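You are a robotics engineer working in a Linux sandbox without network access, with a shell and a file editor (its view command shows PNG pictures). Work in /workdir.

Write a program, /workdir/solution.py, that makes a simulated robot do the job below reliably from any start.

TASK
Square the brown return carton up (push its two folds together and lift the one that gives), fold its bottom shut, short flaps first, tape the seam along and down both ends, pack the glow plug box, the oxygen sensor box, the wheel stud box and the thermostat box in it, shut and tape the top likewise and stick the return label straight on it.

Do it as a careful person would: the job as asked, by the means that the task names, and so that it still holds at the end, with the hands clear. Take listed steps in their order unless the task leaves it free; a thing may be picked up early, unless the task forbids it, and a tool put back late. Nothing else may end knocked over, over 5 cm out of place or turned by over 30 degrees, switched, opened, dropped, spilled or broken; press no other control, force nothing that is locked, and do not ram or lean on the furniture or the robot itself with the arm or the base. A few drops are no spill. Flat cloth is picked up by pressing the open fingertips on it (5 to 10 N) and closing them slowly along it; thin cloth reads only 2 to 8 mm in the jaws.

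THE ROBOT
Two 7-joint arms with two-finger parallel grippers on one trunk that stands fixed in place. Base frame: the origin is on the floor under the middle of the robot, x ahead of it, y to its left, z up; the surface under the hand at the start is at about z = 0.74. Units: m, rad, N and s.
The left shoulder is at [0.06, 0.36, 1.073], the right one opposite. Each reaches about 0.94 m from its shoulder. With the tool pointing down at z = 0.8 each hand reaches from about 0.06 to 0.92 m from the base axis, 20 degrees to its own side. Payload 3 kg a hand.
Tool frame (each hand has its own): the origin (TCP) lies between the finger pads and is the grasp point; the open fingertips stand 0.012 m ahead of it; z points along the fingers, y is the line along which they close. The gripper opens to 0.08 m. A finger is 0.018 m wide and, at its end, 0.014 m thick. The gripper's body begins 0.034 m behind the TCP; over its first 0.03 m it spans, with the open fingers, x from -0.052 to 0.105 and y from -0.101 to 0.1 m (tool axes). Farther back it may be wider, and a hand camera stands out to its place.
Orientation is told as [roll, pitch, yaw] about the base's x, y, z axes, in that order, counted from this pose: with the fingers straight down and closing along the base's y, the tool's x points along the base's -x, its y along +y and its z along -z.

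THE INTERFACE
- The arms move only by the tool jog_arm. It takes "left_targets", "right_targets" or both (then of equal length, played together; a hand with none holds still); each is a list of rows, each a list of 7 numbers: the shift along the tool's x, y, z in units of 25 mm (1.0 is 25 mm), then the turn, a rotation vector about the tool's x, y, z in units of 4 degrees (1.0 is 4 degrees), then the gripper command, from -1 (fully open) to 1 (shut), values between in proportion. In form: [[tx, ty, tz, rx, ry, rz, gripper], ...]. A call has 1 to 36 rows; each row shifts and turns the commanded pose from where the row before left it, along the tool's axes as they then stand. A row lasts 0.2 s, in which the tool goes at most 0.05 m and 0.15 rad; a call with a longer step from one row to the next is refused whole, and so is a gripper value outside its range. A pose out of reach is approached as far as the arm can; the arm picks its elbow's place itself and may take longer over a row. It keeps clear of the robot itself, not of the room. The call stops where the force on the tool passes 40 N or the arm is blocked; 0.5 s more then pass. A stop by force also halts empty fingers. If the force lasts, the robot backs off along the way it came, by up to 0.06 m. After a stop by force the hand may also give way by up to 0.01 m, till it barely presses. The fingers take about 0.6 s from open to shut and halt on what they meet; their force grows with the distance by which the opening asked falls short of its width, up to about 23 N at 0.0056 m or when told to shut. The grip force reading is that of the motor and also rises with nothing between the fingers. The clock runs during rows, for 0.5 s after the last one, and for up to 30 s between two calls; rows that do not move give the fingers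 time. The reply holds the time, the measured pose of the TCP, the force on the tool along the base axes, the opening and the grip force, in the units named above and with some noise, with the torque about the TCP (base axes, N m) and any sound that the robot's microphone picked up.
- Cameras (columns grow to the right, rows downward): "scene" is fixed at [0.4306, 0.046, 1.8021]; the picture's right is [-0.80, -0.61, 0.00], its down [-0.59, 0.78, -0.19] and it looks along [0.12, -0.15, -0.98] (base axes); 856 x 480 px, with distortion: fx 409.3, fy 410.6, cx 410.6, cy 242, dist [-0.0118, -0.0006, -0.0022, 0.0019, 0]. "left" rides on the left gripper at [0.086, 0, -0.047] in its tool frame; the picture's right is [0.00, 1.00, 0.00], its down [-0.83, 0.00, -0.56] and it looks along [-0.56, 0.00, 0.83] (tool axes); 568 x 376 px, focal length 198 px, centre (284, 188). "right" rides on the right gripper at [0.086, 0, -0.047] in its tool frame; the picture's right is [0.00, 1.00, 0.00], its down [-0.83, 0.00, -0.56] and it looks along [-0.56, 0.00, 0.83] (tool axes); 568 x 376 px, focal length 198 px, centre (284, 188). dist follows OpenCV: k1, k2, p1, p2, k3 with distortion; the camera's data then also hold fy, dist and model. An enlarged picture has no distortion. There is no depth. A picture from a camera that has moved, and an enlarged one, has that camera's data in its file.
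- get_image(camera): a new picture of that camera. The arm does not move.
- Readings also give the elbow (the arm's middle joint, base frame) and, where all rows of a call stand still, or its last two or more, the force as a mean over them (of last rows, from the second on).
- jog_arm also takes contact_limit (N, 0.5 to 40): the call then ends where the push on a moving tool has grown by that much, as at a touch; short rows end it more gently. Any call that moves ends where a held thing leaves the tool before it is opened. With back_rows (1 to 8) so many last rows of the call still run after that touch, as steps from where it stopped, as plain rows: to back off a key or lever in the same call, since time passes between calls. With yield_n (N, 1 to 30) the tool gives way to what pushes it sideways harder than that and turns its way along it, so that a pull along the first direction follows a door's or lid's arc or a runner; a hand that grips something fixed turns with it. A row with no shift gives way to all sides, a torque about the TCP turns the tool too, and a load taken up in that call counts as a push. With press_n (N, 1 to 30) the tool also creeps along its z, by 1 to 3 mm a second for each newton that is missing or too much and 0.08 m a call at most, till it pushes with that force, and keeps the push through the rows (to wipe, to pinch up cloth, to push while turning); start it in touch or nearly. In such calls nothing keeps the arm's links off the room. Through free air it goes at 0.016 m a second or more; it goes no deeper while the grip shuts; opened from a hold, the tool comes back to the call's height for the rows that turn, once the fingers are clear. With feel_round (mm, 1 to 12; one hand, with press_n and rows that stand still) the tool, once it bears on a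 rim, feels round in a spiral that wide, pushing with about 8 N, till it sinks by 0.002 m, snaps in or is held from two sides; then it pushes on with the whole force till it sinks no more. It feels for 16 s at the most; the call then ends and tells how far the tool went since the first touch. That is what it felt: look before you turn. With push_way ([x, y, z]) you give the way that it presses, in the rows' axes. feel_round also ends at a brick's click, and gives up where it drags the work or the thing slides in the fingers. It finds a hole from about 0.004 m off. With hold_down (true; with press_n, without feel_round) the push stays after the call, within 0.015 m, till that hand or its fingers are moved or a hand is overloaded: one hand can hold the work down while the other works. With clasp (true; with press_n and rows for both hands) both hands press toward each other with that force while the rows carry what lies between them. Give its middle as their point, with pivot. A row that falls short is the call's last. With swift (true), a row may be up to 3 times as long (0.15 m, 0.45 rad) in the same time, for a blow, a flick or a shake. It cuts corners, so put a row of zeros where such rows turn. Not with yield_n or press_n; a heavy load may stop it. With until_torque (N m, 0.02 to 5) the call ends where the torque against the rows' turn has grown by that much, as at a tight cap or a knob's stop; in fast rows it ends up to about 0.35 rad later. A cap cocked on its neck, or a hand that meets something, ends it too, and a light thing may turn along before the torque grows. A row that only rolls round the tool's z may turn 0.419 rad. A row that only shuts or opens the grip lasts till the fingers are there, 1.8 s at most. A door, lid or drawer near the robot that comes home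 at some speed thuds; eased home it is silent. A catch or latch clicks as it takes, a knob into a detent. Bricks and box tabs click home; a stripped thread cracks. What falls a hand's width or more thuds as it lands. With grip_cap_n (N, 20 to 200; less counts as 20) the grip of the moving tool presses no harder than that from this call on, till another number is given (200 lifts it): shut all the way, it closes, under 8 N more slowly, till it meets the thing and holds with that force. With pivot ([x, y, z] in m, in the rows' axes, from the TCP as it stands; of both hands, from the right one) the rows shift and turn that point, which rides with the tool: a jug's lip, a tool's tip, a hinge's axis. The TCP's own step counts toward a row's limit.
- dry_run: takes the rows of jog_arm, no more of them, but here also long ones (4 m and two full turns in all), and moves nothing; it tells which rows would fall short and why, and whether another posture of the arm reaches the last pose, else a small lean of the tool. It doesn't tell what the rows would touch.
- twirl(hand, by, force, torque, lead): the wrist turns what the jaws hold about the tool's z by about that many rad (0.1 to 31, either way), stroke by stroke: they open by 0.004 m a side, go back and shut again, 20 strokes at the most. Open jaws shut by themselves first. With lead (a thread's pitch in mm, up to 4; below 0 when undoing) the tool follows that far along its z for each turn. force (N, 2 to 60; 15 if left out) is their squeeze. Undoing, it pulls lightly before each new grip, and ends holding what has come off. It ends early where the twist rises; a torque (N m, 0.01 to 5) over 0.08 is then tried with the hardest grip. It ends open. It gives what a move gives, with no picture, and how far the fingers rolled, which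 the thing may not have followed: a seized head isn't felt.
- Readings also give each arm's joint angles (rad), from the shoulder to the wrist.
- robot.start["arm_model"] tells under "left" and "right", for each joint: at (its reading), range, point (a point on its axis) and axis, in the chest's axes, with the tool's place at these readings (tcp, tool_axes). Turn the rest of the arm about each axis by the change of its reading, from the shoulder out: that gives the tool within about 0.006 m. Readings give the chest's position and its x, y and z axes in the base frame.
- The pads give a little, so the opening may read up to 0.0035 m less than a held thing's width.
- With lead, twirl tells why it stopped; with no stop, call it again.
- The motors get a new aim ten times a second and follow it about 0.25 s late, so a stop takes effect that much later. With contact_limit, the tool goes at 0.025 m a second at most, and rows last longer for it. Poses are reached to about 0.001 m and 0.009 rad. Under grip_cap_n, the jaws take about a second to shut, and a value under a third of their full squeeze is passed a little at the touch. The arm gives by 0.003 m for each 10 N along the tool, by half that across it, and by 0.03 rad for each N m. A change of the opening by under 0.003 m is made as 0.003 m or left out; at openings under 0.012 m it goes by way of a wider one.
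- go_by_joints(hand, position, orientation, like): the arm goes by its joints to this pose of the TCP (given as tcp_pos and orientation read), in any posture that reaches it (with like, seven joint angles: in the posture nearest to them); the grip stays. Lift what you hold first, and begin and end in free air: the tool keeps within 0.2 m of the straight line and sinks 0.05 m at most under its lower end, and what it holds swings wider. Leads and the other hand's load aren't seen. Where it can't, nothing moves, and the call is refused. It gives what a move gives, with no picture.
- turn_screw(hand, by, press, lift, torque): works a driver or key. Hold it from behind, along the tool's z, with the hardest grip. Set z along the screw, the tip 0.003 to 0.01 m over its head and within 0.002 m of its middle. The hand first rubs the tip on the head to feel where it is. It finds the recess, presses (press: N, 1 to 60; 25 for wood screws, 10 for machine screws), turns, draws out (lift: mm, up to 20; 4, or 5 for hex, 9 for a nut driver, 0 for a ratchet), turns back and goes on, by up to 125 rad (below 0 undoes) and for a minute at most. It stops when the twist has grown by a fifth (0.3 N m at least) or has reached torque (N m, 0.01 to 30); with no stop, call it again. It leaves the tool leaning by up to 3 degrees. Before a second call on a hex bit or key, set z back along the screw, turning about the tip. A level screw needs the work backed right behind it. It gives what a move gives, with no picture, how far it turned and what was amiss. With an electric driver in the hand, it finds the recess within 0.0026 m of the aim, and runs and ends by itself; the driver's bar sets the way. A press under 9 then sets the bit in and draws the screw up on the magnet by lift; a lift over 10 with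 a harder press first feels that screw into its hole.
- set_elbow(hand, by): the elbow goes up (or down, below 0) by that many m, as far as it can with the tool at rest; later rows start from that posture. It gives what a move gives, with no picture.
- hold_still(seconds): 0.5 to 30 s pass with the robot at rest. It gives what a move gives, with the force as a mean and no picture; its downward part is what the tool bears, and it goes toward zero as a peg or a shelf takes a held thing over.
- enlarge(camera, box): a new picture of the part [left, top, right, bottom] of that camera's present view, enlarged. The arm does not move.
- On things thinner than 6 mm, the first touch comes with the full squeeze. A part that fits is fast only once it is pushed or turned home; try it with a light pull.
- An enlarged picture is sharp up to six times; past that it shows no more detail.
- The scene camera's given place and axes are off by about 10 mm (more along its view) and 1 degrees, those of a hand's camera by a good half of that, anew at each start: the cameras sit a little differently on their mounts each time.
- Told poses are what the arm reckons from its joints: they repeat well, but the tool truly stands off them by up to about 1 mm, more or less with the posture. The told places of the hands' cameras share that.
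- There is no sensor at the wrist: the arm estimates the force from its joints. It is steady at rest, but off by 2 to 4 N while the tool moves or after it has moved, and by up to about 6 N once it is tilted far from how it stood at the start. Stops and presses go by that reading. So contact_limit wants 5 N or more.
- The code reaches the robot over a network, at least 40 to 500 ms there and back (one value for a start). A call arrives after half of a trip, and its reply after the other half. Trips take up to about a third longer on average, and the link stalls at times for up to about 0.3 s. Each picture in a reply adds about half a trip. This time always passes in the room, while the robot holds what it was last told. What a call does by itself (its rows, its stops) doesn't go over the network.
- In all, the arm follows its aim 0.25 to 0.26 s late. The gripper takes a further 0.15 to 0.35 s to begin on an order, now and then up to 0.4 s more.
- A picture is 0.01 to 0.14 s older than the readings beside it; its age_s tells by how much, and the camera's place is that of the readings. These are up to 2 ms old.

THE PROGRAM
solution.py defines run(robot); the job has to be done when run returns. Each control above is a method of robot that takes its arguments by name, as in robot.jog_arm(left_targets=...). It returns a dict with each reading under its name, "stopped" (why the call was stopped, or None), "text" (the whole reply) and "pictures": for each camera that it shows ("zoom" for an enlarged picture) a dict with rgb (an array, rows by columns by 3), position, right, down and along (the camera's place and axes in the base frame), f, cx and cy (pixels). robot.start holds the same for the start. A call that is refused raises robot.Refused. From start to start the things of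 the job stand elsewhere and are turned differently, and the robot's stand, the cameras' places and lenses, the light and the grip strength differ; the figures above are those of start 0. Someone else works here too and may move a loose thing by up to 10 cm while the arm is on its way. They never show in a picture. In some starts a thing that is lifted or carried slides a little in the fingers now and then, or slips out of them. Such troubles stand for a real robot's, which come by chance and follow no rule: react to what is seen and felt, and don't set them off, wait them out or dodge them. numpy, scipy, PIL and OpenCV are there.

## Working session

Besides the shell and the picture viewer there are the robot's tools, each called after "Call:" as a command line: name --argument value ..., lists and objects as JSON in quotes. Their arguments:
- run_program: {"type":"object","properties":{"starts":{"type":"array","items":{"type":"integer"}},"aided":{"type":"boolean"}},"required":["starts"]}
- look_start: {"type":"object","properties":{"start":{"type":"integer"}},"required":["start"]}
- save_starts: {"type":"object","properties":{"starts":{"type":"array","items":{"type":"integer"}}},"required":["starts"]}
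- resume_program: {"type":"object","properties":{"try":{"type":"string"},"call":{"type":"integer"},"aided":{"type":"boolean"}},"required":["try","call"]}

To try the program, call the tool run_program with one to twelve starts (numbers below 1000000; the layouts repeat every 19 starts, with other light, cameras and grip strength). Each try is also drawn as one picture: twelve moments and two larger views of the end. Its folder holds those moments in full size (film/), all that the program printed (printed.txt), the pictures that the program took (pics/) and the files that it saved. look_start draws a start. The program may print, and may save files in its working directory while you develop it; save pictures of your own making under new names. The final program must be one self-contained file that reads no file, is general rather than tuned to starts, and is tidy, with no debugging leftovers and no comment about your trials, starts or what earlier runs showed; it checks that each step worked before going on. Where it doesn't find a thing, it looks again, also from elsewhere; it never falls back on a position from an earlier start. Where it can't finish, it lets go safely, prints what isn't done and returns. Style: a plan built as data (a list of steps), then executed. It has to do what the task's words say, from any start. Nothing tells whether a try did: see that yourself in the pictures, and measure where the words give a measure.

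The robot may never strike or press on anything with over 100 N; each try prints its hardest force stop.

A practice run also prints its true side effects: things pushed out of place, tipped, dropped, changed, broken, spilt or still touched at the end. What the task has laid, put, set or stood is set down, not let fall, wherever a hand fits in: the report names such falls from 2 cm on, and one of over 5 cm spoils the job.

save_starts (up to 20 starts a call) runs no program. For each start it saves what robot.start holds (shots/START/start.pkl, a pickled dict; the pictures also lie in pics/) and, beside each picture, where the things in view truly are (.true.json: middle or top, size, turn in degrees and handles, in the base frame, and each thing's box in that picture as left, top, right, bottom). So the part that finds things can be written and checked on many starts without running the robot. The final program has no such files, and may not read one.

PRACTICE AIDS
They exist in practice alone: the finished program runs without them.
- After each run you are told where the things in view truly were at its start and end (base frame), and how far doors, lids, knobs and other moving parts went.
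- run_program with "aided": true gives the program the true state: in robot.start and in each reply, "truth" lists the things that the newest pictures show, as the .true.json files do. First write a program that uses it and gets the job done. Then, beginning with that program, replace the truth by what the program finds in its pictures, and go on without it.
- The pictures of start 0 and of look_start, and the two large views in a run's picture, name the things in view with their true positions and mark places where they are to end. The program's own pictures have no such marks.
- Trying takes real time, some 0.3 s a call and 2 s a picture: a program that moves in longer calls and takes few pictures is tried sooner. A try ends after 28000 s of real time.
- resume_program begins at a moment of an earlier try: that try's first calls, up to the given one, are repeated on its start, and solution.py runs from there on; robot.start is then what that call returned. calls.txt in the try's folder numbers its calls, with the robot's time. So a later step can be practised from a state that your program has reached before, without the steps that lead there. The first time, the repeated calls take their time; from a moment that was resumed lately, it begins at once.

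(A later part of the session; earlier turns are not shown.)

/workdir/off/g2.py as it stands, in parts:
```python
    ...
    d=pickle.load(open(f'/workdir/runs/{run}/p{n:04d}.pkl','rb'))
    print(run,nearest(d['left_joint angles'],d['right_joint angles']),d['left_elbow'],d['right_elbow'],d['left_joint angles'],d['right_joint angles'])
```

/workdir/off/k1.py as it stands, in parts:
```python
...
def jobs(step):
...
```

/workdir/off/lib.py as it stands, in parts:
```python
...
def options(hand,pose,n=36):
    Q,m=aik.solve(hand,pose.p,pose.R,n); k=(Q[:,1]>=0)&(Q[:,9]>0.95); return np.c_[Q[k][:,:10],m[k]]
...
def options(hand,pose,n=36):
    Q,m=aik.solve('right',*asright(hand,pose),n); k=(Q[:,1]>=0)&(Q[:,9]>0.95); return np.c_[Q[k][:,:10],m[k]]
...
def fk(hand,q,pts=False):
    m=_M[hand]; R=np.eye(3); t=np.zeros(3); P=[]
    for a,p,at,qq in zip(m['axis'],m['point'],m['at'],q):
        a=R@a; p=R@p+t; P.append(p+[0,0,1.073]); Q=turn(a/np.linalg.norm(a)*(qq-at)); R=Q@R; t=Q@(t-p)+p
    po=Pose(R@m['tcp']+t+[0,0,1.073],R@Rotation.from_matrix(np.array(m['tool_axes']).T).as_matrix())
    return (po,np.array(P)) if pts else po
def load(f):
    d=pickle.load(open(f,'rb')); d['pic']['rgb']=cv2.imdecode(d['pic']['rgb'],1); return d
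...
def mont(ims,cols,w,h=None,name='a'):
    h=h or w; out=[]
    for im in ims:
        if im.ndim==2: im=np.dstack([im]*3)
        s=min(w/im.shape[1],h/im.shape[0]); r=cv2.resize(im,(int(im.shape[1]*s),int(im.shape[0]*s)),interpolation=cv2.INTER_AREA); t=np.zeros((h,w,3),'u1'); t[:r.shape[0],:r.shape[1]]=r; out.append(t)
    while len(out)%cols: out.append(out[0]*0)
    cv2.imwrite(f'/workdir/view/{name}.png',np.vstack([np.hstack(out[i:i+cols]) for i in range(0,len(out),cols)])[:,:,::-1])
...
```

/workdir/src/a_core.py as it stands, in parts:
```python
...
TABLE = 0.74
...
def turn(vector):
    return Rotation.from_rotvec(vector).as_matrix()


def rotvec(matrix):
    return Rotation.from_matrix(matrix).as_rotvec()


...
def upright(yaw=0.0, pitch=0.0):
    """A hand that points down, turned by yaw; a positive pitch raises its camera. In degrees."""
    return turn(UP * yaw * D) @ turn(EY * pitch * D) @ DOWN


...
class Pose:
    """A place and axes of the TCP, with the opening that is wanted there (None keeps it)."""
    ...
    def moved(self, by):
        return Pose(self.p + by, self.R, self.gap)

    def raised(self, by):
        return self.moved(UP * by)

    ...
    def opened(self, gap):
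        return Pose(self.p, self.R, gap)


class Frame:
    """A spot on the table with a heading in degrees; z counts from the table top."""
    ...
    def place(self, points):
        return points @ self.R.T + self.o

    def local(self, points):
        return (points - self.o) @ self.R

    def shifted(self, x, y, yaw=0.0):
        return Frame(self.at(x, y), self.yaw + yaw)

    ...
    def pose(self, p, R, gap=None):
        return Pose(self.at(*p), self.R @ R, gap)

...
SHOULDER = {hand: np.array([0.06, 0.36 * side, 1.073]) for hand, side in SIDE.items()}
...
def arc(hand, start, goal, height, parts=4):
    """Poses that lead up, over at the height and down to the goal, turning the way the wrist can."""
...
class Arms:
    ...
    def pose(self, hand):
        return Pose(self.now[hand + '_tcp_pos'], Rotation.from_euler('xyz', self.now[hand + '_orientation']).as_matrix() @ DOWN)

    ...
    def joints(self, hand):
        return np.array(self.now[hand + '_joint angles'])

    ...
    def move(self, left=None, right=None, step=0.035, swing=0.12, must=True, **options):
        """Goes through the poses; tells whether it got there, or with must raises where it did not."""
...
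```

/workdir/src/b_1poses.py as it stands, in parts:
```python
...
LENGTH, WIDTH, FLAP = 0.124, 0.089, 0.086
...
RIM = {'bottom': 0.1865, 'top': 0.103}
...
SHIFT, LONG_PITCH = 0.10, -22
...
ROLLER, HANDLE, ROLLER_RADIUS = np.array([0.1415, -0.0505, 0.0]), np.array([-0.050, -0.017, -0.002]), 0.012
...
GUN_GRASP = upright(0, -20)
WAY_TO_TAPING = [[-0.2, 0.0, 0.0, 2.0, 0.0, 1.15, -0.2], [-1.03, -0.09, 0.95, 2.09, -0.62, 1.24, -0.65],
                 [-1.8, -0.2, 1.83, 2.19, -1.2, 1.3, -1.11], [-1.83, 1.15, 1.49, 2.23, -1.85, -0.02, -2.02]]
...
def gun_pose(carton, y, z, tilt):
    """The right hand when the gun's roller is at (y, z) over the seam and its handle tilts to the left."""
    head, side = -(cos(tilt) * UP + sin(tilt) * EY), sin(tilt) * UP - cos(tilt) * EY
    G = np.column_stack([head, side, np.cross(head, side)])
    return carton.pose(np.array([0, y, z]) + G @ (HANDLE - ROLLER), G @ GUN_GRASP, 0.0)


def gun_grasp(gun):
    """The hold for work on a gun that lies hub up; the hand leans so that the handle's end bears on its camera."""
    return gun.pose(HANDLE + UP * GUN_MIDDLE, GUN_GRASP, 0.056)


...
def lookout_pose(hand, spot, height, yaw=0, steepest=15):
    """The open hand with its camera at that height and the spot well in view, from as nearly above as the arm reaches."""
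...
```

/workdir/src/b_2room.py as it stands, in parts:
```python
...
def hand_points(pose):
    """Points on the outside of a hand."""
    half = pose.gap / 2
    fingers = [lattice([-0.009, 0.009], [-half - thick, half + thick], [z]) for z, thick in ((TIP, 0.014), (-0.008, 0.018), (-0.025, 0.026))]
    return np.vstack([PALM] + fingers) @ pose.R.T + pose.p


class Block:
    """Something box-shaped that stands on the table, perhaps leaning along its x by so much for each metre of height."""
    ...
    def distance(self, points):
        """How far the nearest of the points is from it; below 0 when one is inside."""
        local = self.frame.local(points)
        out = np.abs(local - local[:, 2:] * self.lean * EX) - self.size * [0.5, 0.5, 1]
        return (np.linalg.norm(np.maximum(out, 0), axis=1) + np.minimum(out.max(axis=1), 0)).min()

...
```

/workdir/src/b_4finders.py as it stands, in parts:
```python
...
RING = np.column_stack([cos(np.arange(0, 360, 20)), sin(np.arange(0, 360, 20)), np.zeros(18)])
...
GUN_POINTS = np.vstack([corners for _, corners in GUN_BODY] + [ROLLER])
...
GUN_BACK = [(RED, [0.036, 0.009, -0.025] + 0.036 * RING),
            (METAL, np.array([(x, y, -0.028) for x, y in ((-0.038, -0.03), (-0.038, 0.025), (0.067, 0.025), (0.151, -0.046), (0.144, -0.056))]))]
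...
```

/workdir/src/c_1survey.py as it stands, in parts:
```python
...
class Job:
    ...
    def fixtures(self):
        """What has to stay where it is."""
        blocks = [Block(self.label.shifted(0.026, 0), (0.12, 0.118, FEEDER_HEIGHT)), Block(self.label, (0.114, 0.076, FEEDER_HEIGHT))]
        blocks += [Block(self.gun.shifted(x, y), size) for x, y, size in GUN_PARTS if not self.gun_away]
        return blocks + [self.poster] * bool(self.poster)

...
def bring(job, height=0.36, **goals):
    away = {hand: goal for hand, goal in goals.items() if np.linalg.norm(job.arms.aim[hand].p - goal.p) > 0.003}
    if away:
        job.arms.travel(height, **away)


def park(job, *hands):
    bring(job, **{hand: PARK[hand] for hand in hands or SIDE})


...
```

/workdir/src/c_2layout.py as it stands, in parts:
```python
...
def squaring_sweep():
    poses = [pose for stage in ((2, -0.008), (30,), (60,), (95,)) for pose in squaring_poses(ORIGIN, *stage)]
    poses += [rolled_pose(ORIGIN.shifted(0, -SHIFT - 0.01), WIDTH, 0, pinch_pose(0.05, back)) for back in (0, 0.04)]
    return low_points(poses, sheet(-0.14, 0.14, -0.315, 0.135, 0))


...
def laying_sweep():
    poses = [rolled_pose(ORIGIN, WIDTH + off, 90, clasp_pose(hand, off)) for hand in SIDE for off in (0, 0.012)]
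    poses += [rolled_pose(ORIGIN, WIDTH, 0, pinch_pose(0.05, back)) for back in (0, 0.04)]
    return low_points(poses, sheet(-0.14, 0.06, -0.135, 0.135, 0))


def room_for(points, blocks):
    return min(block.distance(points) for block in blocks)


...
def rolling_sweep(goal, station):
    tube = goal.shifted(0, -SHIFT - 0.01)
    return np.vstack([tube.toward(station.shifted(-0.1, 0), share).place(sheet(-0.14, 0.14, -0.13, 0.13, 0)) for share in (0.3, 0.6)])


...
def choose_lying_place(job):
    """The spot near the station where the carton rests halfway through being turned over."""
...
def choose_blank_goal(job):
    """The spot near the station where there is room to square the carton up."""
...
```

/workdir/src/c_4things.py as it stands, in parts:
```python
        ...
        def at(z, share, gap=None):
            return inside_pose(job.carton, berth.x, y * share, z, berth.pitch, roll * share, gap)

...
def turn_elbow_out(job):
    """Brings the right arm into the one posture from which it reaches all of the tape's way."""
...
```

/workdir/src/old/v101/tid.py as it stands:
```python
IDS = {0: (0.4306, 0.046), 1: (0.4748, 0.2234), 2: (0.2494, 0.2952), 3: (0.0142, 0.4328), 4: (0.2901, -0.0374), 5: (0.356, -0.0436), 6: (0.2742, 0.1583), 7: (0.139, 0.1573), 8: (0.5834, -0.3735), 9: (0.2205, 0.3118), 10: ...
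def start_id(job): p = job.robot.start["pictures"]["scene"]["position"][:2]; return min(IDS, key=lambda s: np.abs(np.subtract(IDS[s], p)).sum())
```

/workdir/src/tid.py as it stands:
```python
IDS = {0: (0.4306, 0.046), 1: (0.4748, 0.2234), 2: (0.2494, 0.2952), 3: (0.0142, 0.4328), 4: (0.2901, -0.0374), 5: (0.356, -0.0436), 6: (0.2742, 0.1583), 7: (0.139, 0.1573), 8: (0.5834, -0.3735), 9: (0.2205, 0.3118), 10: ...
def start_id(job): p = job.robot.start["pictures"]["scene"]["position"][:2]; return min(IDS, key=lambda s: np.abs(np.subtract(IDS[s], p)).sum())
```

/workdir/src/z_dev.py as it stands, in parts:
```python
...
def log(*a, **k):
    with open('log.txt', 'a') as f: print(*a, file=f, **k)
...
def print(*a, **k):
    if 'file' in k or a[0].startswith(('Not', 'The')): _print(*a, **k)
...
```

```bash
cd /workdir; cat > off/k4.py <<'E'
__name__='x'; exec(open('/workdir/off/k1.py').read())
def gunpts(pose):
    G=pose.R@GUN_GRASP.T
    pts=np.vstack([GUN_POINTS, ROLLER+ROLLER_RADIUS*RING+[0,0,0.025],ROLLER+ROLLER_RADIUS*RING-[0,0,0.028], GUN_BACK[1][1]])
    return (pts-HANDLE)@G.T+pose.p
def interp(a,b,k): return Pose(a.p+(b.p-a.p)*k, a.R@turn(rotvec(a.R.T@b.R)*k),0.022)
def dense(P): return [interp(a,b,k) for a,b in zip(P,P[1:]) for k in np.linspace(0,1,6)]
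J=jobs(7)
for spot in ((-0.256,0.06,-15),(-0.256,0.06,10),(-0.256,0.05,8),(-0.27,0.05,8)):
    out=[]
    for l,j in sorted(J.items()):
        c=j.carton; home=gun_grasp(j.gun); aside=home.moved(c.R@[0,min(0,-0.44-c.local(home.p)[1]),0.035]).opened(0.0)
        P=dense([home.raised(0.03)]+arc('right',aside,gun_pose(c,*spot),0)); B=Block(c,(2*WIDTH,2*LENGTH,0.25)); j.gun_away=True
        G=np.vstack([gunpts(p) for p in P]); H=np.vstack([hand_points(p) for p in P])
        out.append([B.distance(G),B.distance(H),G[:,2].min()-TABLE,room_for(np.vstack([G,H]),j.fixtures())])
    print(spot); print(np.int32(np.array(out).T*1000))
E
python3 off/k4.py
cat > src/t7.py <<'E'
GEO = [((0.565,-0.2,3),(-0.07,-0.36,-10)), ((0.565,-0.2,8),(-0.05,-0.36,5)), ((0.49,-0.24,4),(-0.1,-0.34,-20)), ((0.53,-0.22,4),(-0.09,-0.31,-5)), ((0.57,-0.21,10),(-0.08,-0.42,-30)), ((0.53,-0.22,4),(-0.1,-0.33,30)), ((0.63,-0.16,8),(0.1,-0.47,0))]
def Q(job): return str(np.round(job.arms.joints('right')[[1,4,5,6]], 1).tolist()).replace(' ', '')
def script(job):
    arms = job.arms; wall = LENGTH + ROLLER_RADIUS; sid = start_id(job); rim = RIM['top']; top = rim + ROLLER_RADIUS
    def onward(c): return [gun_pose(c, *s) for s in ((-wall, rim - 0.042, -50), (-wall - 0.004, rim + 0.002, -50), (-wall, top + 0.012, -25), (-0.116, top + 0.012, 10))]
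    v = [1, 8, 10].index(sid); log('variant', v)
    park(job, 'left')
    for (x, y, yaw), (gx, gy, gyaw) in GEO:
        c = Frame((x, y), yaw); g = Frame(c.at(gx, gy), gyaw).shifted(*-HANDLE[:2])
        turn_elbow_out(job)
        bring(job, right=lookout_pose('right', g.at(-0.02, 0), 0.27, g.yaw, 0)); qa = Q(job); z = arms.now['right_elbow'][2]
        arms.now = job.robot.set_elbow(hand='right', by=min(-0.01, (1.25, 1.18, 1.11)[v] - z)); qb = Q(job)
        home = gun_grasp(g).raised(0.018)
        arms.move(right=[home.raised(0.075), home.raised(0.05)]); arms.move(right=home.raised(0.022), step=0.006, contact_limit=10); q0 = Q(job)
        aside = home.moved(c.R @ [0, min(0, -0.44 - c.local(home.p)[1]), 0.035])
        way = arc('right', aside, gun_pose(c, -0.256, 0.05, 8), 0); pre = gun_pose(c, -wall - 0.04, rim - 0.03, -50)
        ok = arms.move(right=way, step=0.03, swing=0.14, must=False); q1 = Q(job)
        ok = ok and arms.move(right=pre, step=0.02, swing=0.07, must=False); q2 = Q(job)
        log(qa, round(z, 2), qb, q0, q1, q2, int(ok and arms.move(right=onward(c), step=0.02, swing=0.1, must=False)))
        arms.move(right=gun_pose(c, -0.2, 0.2, 0), must=False)
E
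src/B tid.py t7.py
```

```text
(-0.256, 0.06, -15)
[[ 46  46  44  72  49  46  46  46  46  46  55  50  57  43  48  74  47  45  58]
 [114 114 107 114 114 114 114 114 114 114 114 110 114 114  98 114 114 114 114]
 [ 31  31  31  31  31  31  31  31  31  31  31  31  31  31  31  31  31  31  31]
 [174 201 172  73 167 133 183 169 134 187 105  97  77 157 110  49 127 118  37]]
(-0.256, 0.06, 10)
[[  9  10   7  42  14   9  10   9  10   9  20  16  23   5  13  44  11   8  24]
 [ 30  30  30  30  30  30  30  30  30  30  30  30  30  30  30  30  30  30  30]
 [ 31  31  31  31  31  31  31  31  31  31  31  31  31  31  31  31  31  31  31]
 [169 195 155  65 162 129 175 156 132 180  91  97  77 154 110  37 120 114  25]]
(-0.256, 0.05, 8)
[[ 12  12  10  44  16  12  13  12  13  12  23  19  26   8  16  46  14  11  27]
 [ 36  36  36  36  36  36  36  36  36  36  36  36  36  36  36  36  36  36  36]
 [ 28  28  29  26  28  28  28  28  28  28  28  25  27  30  27  28  27  29  28]
 [169 195 155  65 161 129 175 156 132 180  91  97  77 154 110  37 120 114  26]]
(-0.27, 0.05, 8)
[[ 21  21  19  53  25  21  21  21  21  21  32  27  34  17  24  56  22  20  36]
 [ 49  49  49  49  49  49  49  49  49  49  49  49  49  49  49  49  49  49  49]
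 [ 28  28  29  26  28  28  28  28  28  28  28  25  27  30  27  28  27  29  28]
 [169 196 158  67 162 129 176 158 132 181  93  97  77 154 110  39 122 115  28]]
```

Call:
run_program --starts '[1,8,10]' --aided true

```text
start 1: the program ran to its end; ended at 335 s after 132 calls; force stops 0; side effects: none; picture: runs/104_start1/film.png
truly, at the start (base frame, m): brown return carton middle [0.7, -0.065, 0.742], turned -90.0 degrees; glow plug box middle [0.552, 0.184, 0.754], turned 175.0 degrees; brown return carton inside top [0.655, -0.065, 0.828], turned -90.0 degrees; oxygen sensor box middle [0.688, 0.144, 0.762], turned -120.0 degrees; wheel stud box middle [0.594, 0.322, 0.76], turned -155.0 degrees; thermostat box middle [0.68, 0.349, 0.765], turned -151.0 degrees; return label middle [0.805, 0.195, 0.815], turned -90.0 degrees; brown return carton back bottom flap middle [0.606, -0.235, 0.752], turned to 0.0 degrees (shut 90.0, open 0.0); brown return carton back wall middle [0.7, -0.235, 0.752], turned to 178.0 degrees (shut 90.0, open 0.0); brown return carton front bottom flap middle [0.606, -0.065, 0.742], turned to 0.0 degrees (shut 90.0, open 0.0); brown return carton left bottom flap middle [0.61, -0.03, 0.749], turned to 0.0 degrees (shut 90.0, open 0.0); brown return carton back top flap middle [0.794, -0.235, 0.752], turned to 0.0 degrees (shut 90.0, open 0.0); brown return carton left wall middle [0.7, -0.03, 0.749], turned to 2.0 degrees (shut 90.0, open 0.0); brown return carton front top flap middle [0.794, -0.065, 0.742], turned to 0.0 degrees (shut 90.0, open 0.0); brown return carton left top flap middle [0.79, -0.03, 0.749], turned to 0.0 degrees (shut 90.0, open 0.0); red tape gun middle [0.714, -0.488, 0.769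], turned 5.0 degrees
truly, at the end (base frame, m): brown return carton middle [0.7, -0.065, 0.742], turned -90.0 degrees; glow plug box middle [0.552, 0.184, 0.754], turned 175.0 degrees; brown return carton inside top [0.655, -0.065, 0.828], turned -90.0 degrees; oxygen sensor box middle [0.688, 0.144, 0.762], turned -120.0 degrees; wheel stud box middle [0.594, 0.322, 0.76], turned -155.0 degrees; thermostat box middle [0.68, 0.349, 0.765], turned -151.0 degrees; return label middle [0.805, 0.195, 0.815], turned -90.0 degrees; red tape gun middle [0.714, -0.488, 0.769], turned 5.0 degrees; brown return carton back wall middle [0.7, -0.235, 0.752], turned to 178.0 degrees (shut 90.0, open 0.0); brown return carton back bottom flap middle [0.606, -0.235, 0.752], turned to 0.0 degrees (shut 90.0, open 0.0); brown return carton back top flap middle [0.794, -0.235, 0.752], turned to 0.0 degrees (shut 90.0, open 0.0)
truly, parts that move: brown return carton back bottom flap turns from 90 (shut) to 0 (open) degrees: 0 at the start, 0 to 0 on the way, 0 at the end; brown return carton back wall turns from 90 (shut) to 0 (open) degrees: 178 at the start, 178 to 178 on the way, 178 at the end; brown return carton front bottom flap turns from 90 (shut) to 0 (open) degrees: 0 at the start, 0 to 0 on the way, 0 at the end; brown return carton left bottom flap turns from 90 (shut) to 0 (open) degrees: 0 at the start, 0 to 0 on the way, 0 at the end; brown return carton back top flap turns from 90 (shut) to 0 (open) degrees: 0 at the start, 0 to 0 on the way, 0 at the end; brown return carton left wall turns from 90 (shut) to 0 (open) degrees: 2 at the start, 2 to 2 on the way, 2 at the end; brown return carton front top flap turns from 90 (shut) to 0 (open) degrees: 0 at the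 start, 0 to 0 on the way, 0 at the end; brown return carton left top flap turns from 90 (shut) to 0 (open) degrees: 0 at the start, 0 to 0 on the way, 0 at the end

start 8: the program ran to its end; ended at 351 s after 132 calls; force stops 0; side effects: none; picture: runs/104_start8/film.png
truly, at the start (base frame, m): brown return carton middle [0.742, -0.166, 0.742], turned -93.0 degrees; glow plug box middle [0.603, 0.112, 0.754], turned -115.0 degrees; brown return carton inside top [0.698, -0.164, 0.828], turned -93.0 degrees; oxygen sensor box middle [0.635, 0.235, 0.762], turned -16.0 degrees; wheel stud box middle [0.738, 0.109, 0.76], turned 43.0 degrees; thermostat box middle [0.726, 0.011, 0.765], turned -116.0 degrees; return label middle [0.874, 0.045, 0.815], turned -105.0 degrees; brown return carton back bottom flap middle [0.64, -0.331, 0.752], turned to 0.0 degrees (shut 90.0, open 0.0); brown return carton front bottom flap middle [0.649, -0.161, 0.742], turned to 0.0 degrees (shut 90.0, open 0.0); brown return carton left bottom flap middle [0.654, -0.126, 0.749], turned to 0.0 degrees (shut 90.0, open 0.0); brown return carton back wall middle [0.734, -0.336, 0.752], turned to 178.0 degrees (shut 90.0, open 0.0); brown return carton left wall middle [0.744, -0.131, 0.749], turned to 2.0 degrees (shut 90.0, open 0.0); brown return carton back top flap middle [0.827, -0.341, 0.752], turned to 0.0 degrees (shut 90.0, open 0.0); label feeder middle [0.9, 0.039, 0.777], turned -105.0 degrees
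truly, at the end (base frame, m): brown return carton middle [0.742, -0.166, 0.742], turned -93.0 degrees; glow plug box middle [0.603, 0.112, 0.754], turned -115.0 degrees; brown return carton inside top [0.698, -0.164, 0.828], turned -93.0 degrees; oxygen sensor box middle [0.635, 0.235, 0.762], turned -16.0 degrees; wheel stud box middle [0.738, 0.109, 0.76], turned 43.0 degrees; thermostat box middle [0.726, 0.011, 0.765], turned -116.0 degrees; return label middle [0.874, 0.045, 0.815], turned -105.0 degrees; brown return carton back bottom flap middle [0.64, -0.331, 0.752], turned to 0.0 degrees (shut 90.0, open 0.0); brown return carton back wall middle [0.734, -0.336, 0.752], turned to 178.0 degrees (shut 90.0, open 0.0); red tape gun middle [0.757, -0.531, 0.769], turned 12.0 degrees; brown return carton back top flap middle [0.827, -0.341, 0.752], turned to 0.0 degrees (shut 90.0, open 0.0)
truly, parts that move: brown return carton back bottom flap turns from 90 (shut) to 0 (open) degrees: 0 at the start, 0 to 0 on the way, 0 at the end; brown return carton front bottom flap turns from 90 (shut) to 0 (open) degrees: 0 at the start, 0 to 0 on the way, 0 at the end; brown return carton left bottom flap turns from 90 (shut) to 0 (open) degrees: 0 at the start, 0 to 0 on the way, 0 at the end; brown return carton back wall turns from 90 (shut) to 0 (open) degrees: 178 at the start, 178 to 178 on the way, 178 at the end; brown return carton left wall turns from 90 (shut) to 0 (open) degrees: 2 at the start, 2 to 2 on the way, 2 at the end; brown return carton back top flap turns from 90 (shut) to 0 (open) degrees: 0 at the start, 0 to 0 on the way, 0 at the end; brown return carton front top flap turns from 90 (shut) to 0 (open) degrees: 0 at the start, 0 to 0 on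 the way, 0 at the end; brown return carton left top flap turns from 90 (shut) to 0 (open) degrees: 0 at the start, 0 to 0 on the way, 0 at the end

start 10: the program ran to its end; ended at 392 s after 132 calls; force stops 0; side effects: none; picture: runs/104_start10/film.png
truly, at the start (base frame, m): brown return carton middle [0.69, -0.203, 0.742], turned -74.0 degrees; glow plug box middle [0.593, 0.064, 0.754], turned -88.0 degrees; brown return carton inside top [0.647, -0.216, 0.828], turned -74.0 degrees; oxygen sensor box middle [0.706, 0.0, 0.762], turned 163.0 degrees; wheel stud box middle [0.717, 0.092, 0.76], turned 92.0 degrees; thermostat box middle [0.681, 0.289, 0.765], turned 15.0 degrees; return label middle [0.83, 0.093, 0.815], turned -88.0 degrees; brown return carton front bottom flap middle [0.6, -0.23, 0.742], turned to 0.0 degrees (shut 90.0, open 0.0); brown return carton left bottom flap middle [0.593, -0.195, 0.749], turned to 0.0 degrees (shut 90.0, open 0.0); brown return carton back bottom flap middle [0.648, -0.393, 0.752], turned to 0.0 degrees (shut 90.0, open 0.0); brown return carton left wall middle [0.68, -0.169, 0.749], turned to 2.0 degrees (shut 90.0, open 0.0); brown return carton back wall middle [0.738, -0.366, 0.752], turned to 178.0 degrees (shut 90.0, open 0.0); label feeder middle [0.856, 0.094, 0.777], turned -88.0 degrees; brown return carton left top flap middle [0.766, -0.144, 0.749], turned to 0.0 degrees (shut 90.0, open 0.0); brown return carton front top flap middle [0.78, -0.177, 0.742], turned to 0.0 degrees (shut 90.0, open 0.0); brown return carton back top flap middle [0.828, -0.34, 0.752], turned to 0.0 degrees (shut 90.0, open 0.0)
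truly, at the end (base frame, m): brown return carton middle [0.69, -0.203, 0.742], turned -74.0 degrees; glow plug box middle [0.593, 0.064, 0.754], turned -88.0 degrees; brown return carton inside top [0.647, -0.216, 0.828], turned -74.0 degrees; oxygen sensor box middle [0.706, 0.0, 0.762], turned 163.0 degrees; wheel stud box middle [0.717, 0.092, 0.76], turned 92.0 degrees; thermostat box middle [0.681, 0.289, 0.765], turned 15.0 degrees; return label middle [0.83, 0.093, 0.815], turned -88.0 degrees; brown return carton back bottom flap middle [0.648, -0.393, 0.752], turned to 0.0 degrees (shut 90.0, open 0.0); brown return carton back wall middle [0.738, -0.366, 0.752], turned to 178.0 degrees (shut 90.0, open 0.0); brown return carton back top flap middle [0.828, -0.34, 0.752], turned to 0.0 degrees (shut 90.0, open 0.0); brown return carton front bottom flap middle [0.6, -0.23, 0.742], turned to 0.0 degrees (shut 90.0, open 0.0); brown return carton left bottom flap middle [0.593, -0.195, 0.749], turned to 0.0 degrees (shut 90.0, open 0.0); brown return carton left wall middle [0.68, -0.169, 0.749], turned to 2.0 degrees (shut 90.0, open 0.0)
truly, parts that move: brown return carton front bottom flap turns from 90 (shut) to 0 (open) degrees: 0 at the start, 0 to 0 on the way, 0 at the end; brown return carton left bottom flap turns from 90 (shut) to 0 (open) degrees: 0 at the start, 0 to 0 on the way, 0 at the end; brown return carton back bottom flap turns from 90 (shut) to 0 (open) degrees: 0 at the start, 0 to 0 on the way, 0 at the end; brown return carton left wall turns from 90 (shut) to 0 (open) degrees: 2 at the start, 2 to 2 on the way, 2 at the end; brown return carton back wall turns from 90 (shut) to 0 (open) degrees: 178 at the start, 178 to 178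 on the way, 178 at the end; brown return carton left top flap turns from 90 (shut) to 0 (open) degrees: 0 at the start, 0 to 0 on the way, 0 at the end; brown return carton front top flap turns from 90 (shut) to 0 (open) degrees: 0 at the start, 0 to 0 on the way, 0 at the end; brown return carton back top flap turns from 90 (shut) to 0 (open) degrees: 0 at the start, 0 to 0 on the way, 0 at the end
```

```bash
cd /workdir; for s in 1 8 10; do echo "## $s"; grep -v "^==" runs/104_start$s/log.txt | cut -c1-150; done; W=200 dev/A 215 130 12 10
```

```text
## 1
variant 0
#17   !jog_arm right hand out of reach, approached as far as the arm can: row 24 (row 24: joint 2, 7 at its end (1 is at the shoulder); short by 0.007
[-0.0,0.1,0.8,-0.3] 1.39 [-1.0,1.0,1.2,-0.9] [-1.0,1.8,0.8,-1.4] [-1.7,2.7,1.4,-3.6] [-1.7,2.7,1.4,-3.6] 0
#18   !jog_arm right hand out of reach, approached as far as the arm can: row 1 (row 1: joint 2, 7 at its end (1 is at the shoulder); short by 0.021 m
[0.3,-0.4,0.9,-0.1] 1.36 [0.9,-1.0,1.2,0.2] [1.1,-1.6,0.7,0.4] [1.3,-2.8,0.4,-1.8] [1.5,-2.4,-0.2,-1.6] 1
[0.6,-0.7,0.9,0.4] 1.35 [1.0,-1.1,1.2,0.6] [1.1,-1.9,0.8,0.9] [1.3,-2.9,0.4,-1.9] [1.5,-2.4,-0.3,-1.7] 1
[0.4,-0.5,0.8,0.1] 1.38 [1.0,-1.1,1.3,0.5] [1.2,-1.9,0.8,0.7] [1.3,-2.8,0.4,-1.8] [1.5,-2.4,-0.2,-1.7] 1
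[0.5,-0.5,0.9,0.4] 1.34 [0.9,-1.0,1.2,0.7] [1.0,-1.7,0.7,1.1] [1.2,-2.9,0.3,-1.7] [1.4,-2.3,-0.4,-1.6] 1
[0.5,-0.6,0.9,-0.5] 1.36 [1.0,-1.1,1.2,-0.2] [1.2,-1.6,0.8,-0.2] [1.4,-2.8,0.4,-1.9] [1.5,-2.4,-0.2,-1.6] 1
[0.9,-0.7,1.2,-0.0] 1.23 [0.9,-0.7,1.2,-0.0] [1.1,-0.9,0.6,0.1] [1.2,-2.9,0.5,-1.6] [1.6,-2.5,-0.2,-1.4] 1
END 132 t=335
## 8
variant 1
#17   !jog_arm right hand out of reach, approached as far as the arm can: row 24 (row 24: joint 2, 7 at its end (1 is at the shoulder); short by 0.007
[-0.0,0.1,0.8,-0.3] 1.39 [-1.2,1.2,1.5,-1.0] [-1.3,2.0,1.1,-1.3] [-1.7,2.7,1.4,-3.6] [-1.7,2.7,1.4,-3.6] 0
#18   !jog_arm right hand out of reach, approached as far as the arm can: row 1 (row 1: joint 2, 7 at its end (1 is at the shoulder); short by 0.021 m
[0.3,-0.4,0.9,-0.1] 1.36 [1.2,-1.2,1.5,0.3] [1.4,-1.8,0.9,0.4] [1.3,-2.8,0.4,-1.8] [1.5,-2.3,-0.2,-1.7] 1
[0.6,-0.7,0.9,0.3] 1.35 [1.2,-1.2,1.4,0.7] [1.4,-2.0,1.0,0.8] [1.4,-2.8,0.4,-2.0] [1.5,-2.4,-0.3,-1.7] 1
[0.4,-0.5,0.8,0.1] 1.38 [1.3,-1.2,1.5,0.6] [1.4,-2.0,1.0,0.6] [1.3,-2.8,0.4,-1.8] [1.5,-2.5,-0.2,-1.6] 1
[0.5,-0.5,0.9,0.4] 1.34 [1.2,-1.2,1.5,0.8] [1.3,-1.8,1.0,1.0] [1.3,-2.8,0.3,-1.8] [1.5,-2.3,-0.3,-1.6] 1
[0.5,-0.6,0.9,-0.5] 1.36 [1.3,-1.2,1.4,-0.1] [1.4,-1.7,0.9,-0.2] [1.4,-2.8,0.5,-1.9] [1.6,-2.4,-0.2,-1.7] 1
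[0.9,-0.7,1.2,-0.0] 1.23 [1.2,-1.1,1.4,0.1] [1.4,-1.4,0.8,0.2] [1.2,-2.8,0.5,-1.6] [1.6,-2.5,-0.1,-1.5] 1
END 132 t=351
## 10
variant 2
#17   !jog_arm right hand out of reach, approached as far as the arm can: row 24 (row 24: joint 2, 7 at its end (1 is at the shoulder); short by 0.007
[-0.0,0.1,0.8,-0.3] 1.39 [-1.5,1.4,1.7,-1.1] [-1.4,2.0,1.2,-1.3] [-1.7,2.7,1.4,-3.6] [-1.7,2.7,1.4,-3.6] 0
#18   !jog_arm right hand out of reach, approached as far as the arm can: row 1 (row 1: joint 2, 7 at its end (1 is at the shoulder); short by 0.021 m
[0.3,-0.4,0.9,-0.1] 1.36 [1.5,-1.4,1.7,0.4] [1.4,-1.8,0.9,0.4] [1.3,-2.8,0.4,-1.8] [1.5,-2.3,-0.2,-1.7] 1
[0.6,-0.7,0.9,0.4] 1.35 [1.5,-1.3,1.7,0.7] [1.4,-2.0,1.1,0.8] [1.4,-2.8,0.4,-2.0] [1.4,-2.3,-0.3,-1.8] 1
[0.4,-0.5,0.8,0.1] 1.38 [1.5,-1.3,1.7,0.6] [1.4,-2.0,1.0,0.7] [1.4,-2.8,0.4,-1.9] [1.5,-2.4,-0.2,-1.6] 1
[0.5,-0.5,0.9,0.4] 1.34 [1.5,-1.4,1.7,0.8] [1.4,-1.9,1.1,1.0] [1.3,-2.8,0.3,-1.8] [1.4,-2.3,-0.3,-1.6] 1
[0.5,-0.6,0.9,-0.5] 1.36 [1.5,-1.3,1.7,-0.1] [1.4,-1.7,0.9,-0.2] [1.4,-2.8,0.5,-1.9] [1.5,-2.4,-0.2,-1.7] 1
[0.9,-0.6,1.2,-0.0] 1.23 [1.5,-1.6,1.6,0.2] [1.5,-1.5,0.9,0.2] [1.2,-2.9,0.5,-1.6] [1.6,-2.5,-0.2,-1.4] 1
END 132 t=392
--- 215
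#54 t=50 grip | l e=[0,0,0] F=[-2,1,2] g=49.2/17 @@ [0.8,0.5,0.0,2.1,-0.5,1.0,-0.4]
#58 t=57 set down | l e=[0,1,0] F=[0,0,0] g=49.2/17 @@ [0.6,0.4,-0.2,2.3,-0.8,0.7,-0.6]
#76 t=82 press [0.012 0.008] | l e=[0,-1,5] F=[-1,5,11] g=0.0 | r e=[-1,0,4] F=[-4,0,11] g=0.0 @@ [0.6,0.8,0.4,1.8,-0.5,0.7,-0.2] [0.1,0.3,-0.1,2.8,0.2,0.0,-1.9]
[12  2 -9  0][ 8  1 -5  0][ 6 -2 -4  0][ 5 -1 -3 -1][10  9 -8  0][10  6 -6  0][10  8 -6 -1][ 4  2 -3  0][ 5  1 -7  1]#103 t=125 hook0.005 | l e=[2,0,1] F=[0,2,1] g=0.0 | r e=[0,-1,4] F=[-3,-4,13] g=0.
#105 t=130 over | r e=[-1,0,0] F=[-2,-2,1] g=0.0 @@ [0.5,-0.0,-0.3,2.8,-0.7,0.5,-0.7]
#111   tube: [-88. -31.] -1 skew 1 err [46. -1.] -0.9 | lw=90 fits ['*0.970']
== 4 stand it bottom up RESUME 114 t=148.6
#119   !dry_run left hand would fall short: row 5,6 (row 5: the arm would meet the other arm; short by 0.014 m and 0.07 rad; no clear posture reaches the last pose from here; it does with the tool tur
   by joints left
   REFUSED go_by_joints it found no way there; nothing moved
TROUBLE the left hand finds no way to its goal
#122   S trouble120 carton=[-2,1,2]/-89/0 red=[65,-318,29]/5/0
#135   tube: [-89. -33.] 0 skew 3 err [45. -3.] 0.3 | lw=90 fits ['*0.971','0.876']
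#143   !dry_run left hand would fall short: row 5,6 (row 5: the arm would meet the other arm; short by 0.02 m and 0.087 rad; no clear posture reaches the last pose from here; it does with the tool tur
   by joints left
   REFUSED go_by_joints it found no way there; nothing moved
TROUBLE the left hand finds no way to its goal
#146   S trouble144 carton=[-1,3,2]/-89/0 red=[60,-317,29]/5/0
#159   tube: [-89. -31.] 0 skew 1 err [44. -2.] 0.3 | lw=90 fits ['*0.969','0.876']
#167   !dry_run left hand would fall short: row 5,6 (row 5: the arm would meet the other arm; short by 0.018 m and 0.087 rad; no clear posture reaches the last pose from here; it does with the tool tu
   by joints left
   REFUSED go_by_joints it found no way there; nothing moved
TROUBLE the left hand finds no way to its goal
```

```bash
cd /workdir; cat > off/k9.py <<'E'
exec(open('/workdir/off/lib.py').read())
for q in WAY_TO_TAPING: p=fk('right',q); print(p.p,p.R[:,2])
for P in ([0.54,-0.44,1.08],[0.58,-0.5,1.03]):
    o=options('right',Pose(P,upright()),700); o=o[(o[:,0]<0.2)&(o[:,4]<0.05)&(o[:,4]>-1.4)&(o[:,5]>0.5)&(o[:,6]>-0.6)&(o[:,6]<0.6)]; o=o[np.argsort(-o[:,4])]; print(o[::8][:,[0,1,2,3,4,5,6,7,8,9]])
E
python3 off/k9.py; grep -h "station" runs/*_start{196,215,177,82,101,120,139,158}/log.txt 2>/dev/null; grep -h " tube:" runs/101_start196/log.txt runs/099_start177/log.txt | cut -c1-80;  grep -h "pinch" runs/101_start196/log.txt runs/099_start177/log.txt | cut -c1-150; grep -m1 "would meet" runs/102_start215/log.txt
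```

```text
[ 0.6  -0.47  1.1 ] [-0.01  0.   -1.  ]
[ 0.57 -0.5   1.11] [-0.11 -0.6  -0.79]
[ 0.59 -0.5   1.1 ] [ 0.03 -0.97 -0.26]
[ 0.63 -0.49  1.11] [ 0.9   0.33 -0.29]
[[-2.83  0.21  2.69  2.26 -0.1   1.08 -0.08  0.08 -0.39  1.4 ]
 [-2.54  0.25  2.42  2.26 -0.19  1.09 -0.02  0.07 -0.42  1.39]
 [-2.34  0.31  2.24  2.25 -0.27  1.1   0.05  0.07 -0.44  1.39]
 [-2.2   0.38  2.12  2.25 -0.36  1.13  0.11  0.07 -0.46  1.38]
 [-2.09  0.46  2.04  2.24 -0.44  1.16  0.18  0.07 -0.49  1.37]
 [-2.    0.54  1.98  2.23 -0.53  1.2   0.24  0.07 -0.51  1.36]
 [-1.93  0.63  1.94  2.22 -0.62  1.25  0.31  0.07 -0.54  1.35]
 [-1.87  0.73  1.92  2.21 -0.71  1.31  0.37  0.08 -0.56  1.33]
 [-1.81  0.84  1.91  2.2  -0.8   1.38  0.44  0.08 -0.59  1.3 ]
 [-1.75  0.97  1.91  2.19 -0.89  1.47  0.51  0.09 -0.61  1.28]
 [-1.69  1.11  1.93  2.17 -0.99  1.58  0.57  0.11 -0.64  1.24]]
[[-0.16  0.02 -0.1   2.16  0.    0.97 -0.26  0.14 -0.38  1.39]
 [-1.6   0.07  1.35  2.16 -0.09  0.97 -0.2   0.14 -0.4   1.39]
 [-1.7   0.15  1.47  2.16 -0.18  0.98 -0.13  0.13 -0.43  1.38]
 [-1.73  0.23  1.51  2.15 -0.27  0.99 -0.07  0.13 -0.45  1.38]
 [-1.74  0.31  1.54  2.15 -0.36  1.02 -0.    0.12 -0.47  1.37]
 [-1.74  0.39  1.56  2.14 -0.45  1.05  0.06  0.12 -0.49  1.37]
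 [-1.73  0.48  1.58  2.13 -0.55  1.09  0.13  0.12 -0.52  1.35]
 [-1.73  0.58  1.61  2.12 -0.65  1.14  0.19  0.12 -0.54  1.34]
 [-1.71  0.69  1.63  2.11 -0.75  1.2   0.26  0.11 -0.57  1.32]
 [-1.7   0.81  1.66  2.1  -0.85  1.28  0.33  0.11 -0.59  1.3 ]
 [-1.67  0.95  1.7   2.08 -0.97  1.38  0.39  0.12 -0.62  1.27]
 [-1.64  1.12  1.75  2.07 -1.09  1.51  0.46  0.12 -0.64  1.22]
 [-1.58  1.35  1.84  2.05 -1.25  1.7   0.52  0.14 -0.66  1.16]]
station [ 0.485 -0.238] goal [-0.07  0.08] -4 lying [-0.02 -0.  ] 1
station [ 0.485 -0.238] goal [-0.09  0.08] 1 lying [-0.02 -0.  ] 1
station [ 0.485 -0.238] goal [-0.07  0.08] -4 lying [-0.02 -0.  ] 1
station [ 0.485 -0.25 ] goal [-0.05  0.1 ] -6 lying [0. 0.] 4
station [ 0.485 -0.25 ] goal [-0.05  0.1 ] -6 lying [0. 0.] 4
station [ 0.485 -0.25 ] goal [-0.05  0.1 ] -6 lying [0. 0.] 4
station [ 0.485 -0.238] goal [-0.07  0.08] -4 lying [-0.02 -0.  ] 1
station [ 0.485 -0.238] goal [-0.09  0.08] 1 lying [-0.02 -0.  ] 1
#110   tube: [-81. -36.] -6 skew 2 err [ 44. -15.] -0.4 | lw=87 fits ['*0.980']
#113   tube: [-80. -35.] -5 skew 1 err [ 44. -12.] 0.4 | lw=87 fits ['*0.979']
#122 t=201 pinch | l e=[0,0,0] F=[-3,-2,0] g=3.4/36 @@ [-0.8, -0.9, 2.2, 2.2, -1.2, 0.6, -0.5]
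#300 t=570 pinch | l e=[1,-1,1] F=[-5,-1,1] g=3.4/36 @@ [0.8, 0.6, 0.5, 2.2, -1.8, 1.4, -0.5]
#121 t=160 pinch | l e=[0,1,1] F=[0,3,2] g=3.2/36 @@ [2.3, 0.8, -0.9, 2.2, -1.2, 0.7, -0.5]
#509 t=764 pinch | l e=[-1,-2,-2] F=[1,6,3] g=3.5/36 @@ [1.8, 0.6, -0.6, 2.2, -1.5, 0.9, -0.4]
#119   !dry_run left hand would fall short: row 5, 6 (row 5: the arm would meet the other arm; short by 0.014 m and 0.07 rad; no clear posture reaches the last pose from here; it does with the tool turned by [-0.122,
```

```bash
cd /workdir; cat > off/k9.py <<'E'
__name__='x'; exec(open('/workdir/off/k1.py').read())
J=jobs(3)
sw=squaring_sweep(); ls=laying_sweep()
for l,j in sorted(J.items()):
    if j.station.o[0]>0.56: continue
    for th in (0.21,0.24):
        def crowding(lying): return max(0, th - np.linalg.norm((lying.at(-0.36, LENGTH) - SHOULDER['right'])[:2]))
        g=choose_blank_goal(j); p=choose_lying_place(j)
        d=lambda f: np.linalg.norm((f.at(-0.36, LENGTH) - SHOULDER['right'])[:2])
        print(l,th,j.station.local(g.o)[:2],round(g.yaw),'room %.0f'%(room_for(np.vstack([g.place(sw),rolling_sweep(g,j.station)]),j.fixtures())*1000),'d %.3f'%d(g.shifted(0,-SHIFT)),'|',j.station.local(p.o)[:2],round(p.yaw),'room %.0f'%(room_for(p.place(ls),j.fixtures())*1000),'d %.3f'%d(p))
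E
python3 off/k9.py; grep -n "glow" runs/102_start200/log.txt | cut -c1-260 | head -8
```

```text
3 0.21 [-0.03 -0.02] -4 room 15 d 0.214 | [-0.03  0.02] 16 room 19 d 0.211
3 0.24 [-0.03 -0.  ] -4 room 11 d 0.231 | [-0.03  0.06] 16 room 14 d 0.247
6 0.21 [-0.09  0.08] 1 room 22 d 0.219 | [-0.02 -0.  ] 1 room 24 d 0.244
6 0.24 [-0.07  0.08] -4 room 24 d 0.250 | [-0.02 -0.  ] 1 room 24 d 0.244
7 0.21 [-0.01  0.06] 1 room 25 d 0.240 | [0.01 0.  ] 6 room 26 d 0.260
7 0.24 [-0.01  0.06] 1 room 25 d 0.240 | [0.01 0.  ] 6 room 26 d 0.260
11 0.21 [-0.03  0.1 ] -12 room 23 d 0.329 | [-0.02  0.04] 3 room 22 d 0.279
11 0.24 [-0.03  0.1 ] -12 room 23 d 0.329 | [-0.02  0.04] 3 room 22 d 0.279
71:== 11 pack the glow plug box RESUME 526 t=883.2
74:TROUBLE INJECTED top glow plug box: the held thing left the tool
77:changed glow plug box
78:#574   see glow plug box (0.52, 0) err [ 40. -52.] 30
82:TROUBLE there is no room to take the glow plug box
88:TROUBLE there is no room to take the glow plug box
94:TROUBLE there is no room to take the glow plug box
100:TROUBLE there is no room to take the glow plug box
```

```bash
cd /workdir; sed -n 72,84p runs/102_start200/log.txt | cut -c1-250; ls runs/102_start200/*.png; ls runs/102_start200/p05[5-9]*; cat > off/k9.py <<'E'
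exec(open('/workdir/off/lib.py').read())
P=[load(f) for f in sorted(glob.glob('/workdir/runs/102_start200/p05[6-7]*.pkl'))]
P=[d for d in P if d['kw']['camera']=='left']
t=cv2.imread(sorted(glob.glob('/workdir/runs/102_start200/trouble5[7-9]*.png'))[0])[:,:,::-1]
mont([d['pic']['rgb'] for d in P[-3:]]+[t],2,560,370)
E
python3 off/k9.py
```

```text
#538 t=901 grip | l e=[-1,-1,0] F=[0,0,2] g=41.4/18 @@ [0.0, 0.6, 0.3, 2.1, 0.2, 0.6, 0.9]
#542   !jog_arm heard: thud
TROUBLE INJECTED top glow plug box: the held thing left the tool
#545   S trouble543 
#560   top wide open: [15.  6.] 3 skew 1 err [2. 2.] -0.3 | btf=-53 ftf=-40 ltf=-45 lw=89 rtf=-46 fits ['*0.972']
changed glow plug box
#574   see glow plug box (0.52, 0) err [ 40. -52.] 30
#580 t=972 tow | r e=[0,0,0] F=[1,-1,-2] g=3.3/29 @@ [-0.0, 0.6, -0.1, 1.8, 0.9, 1.2, -0.8]
#581 t=975 towed | r e=[0,0,0] F=[2,1,-2] g=3.3/29 @@ [-0.1, 0.6, -0.2, 1.8, 0.8, 1.3, -0.9]
#586   top wide open: [-12. -75.] 3 skew 0 err [-15. -82.] -0.4 | btf=-53 ftf=-40 ltf=-45 lw=89 rtf=-46 fits ['*0.975']
TROUBLE there is no room to take the glow plug box
#591   S trouble589 
#606   top wide open: [-11. -76.] 3 skew 1 err [-14. -83.] -0.5 | btf=-53 ftf=-40 ltf=-45 lw=89 rtf=-46 fits ['*0.978']
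runs/102_start200/fail.png
runs/102_start200/film.png
runs/102_start200/trouble243.png
runs/102_start200/trouble543.png
runs/102_start200/trouble589.png
runs/102_start200/trouble622.png
runs/102_start200/trouble655.png
runs/102_start200/p0560.pkl
runs/102_start200/p0561.pkl
runs/102_start200/p0566.pkl
runs/102_start200/p0569.pkl
runs/102_start200/p0570.pkl
runs/102_start200/p0573.pkl
runs/102_start200/p0574.pkl
runs/102_start200/p0586.pkl
runs/102_start200/p0587.pkl
runs/102_start200/p0590.pkl
runs/102_start200/p0591.pkl
```

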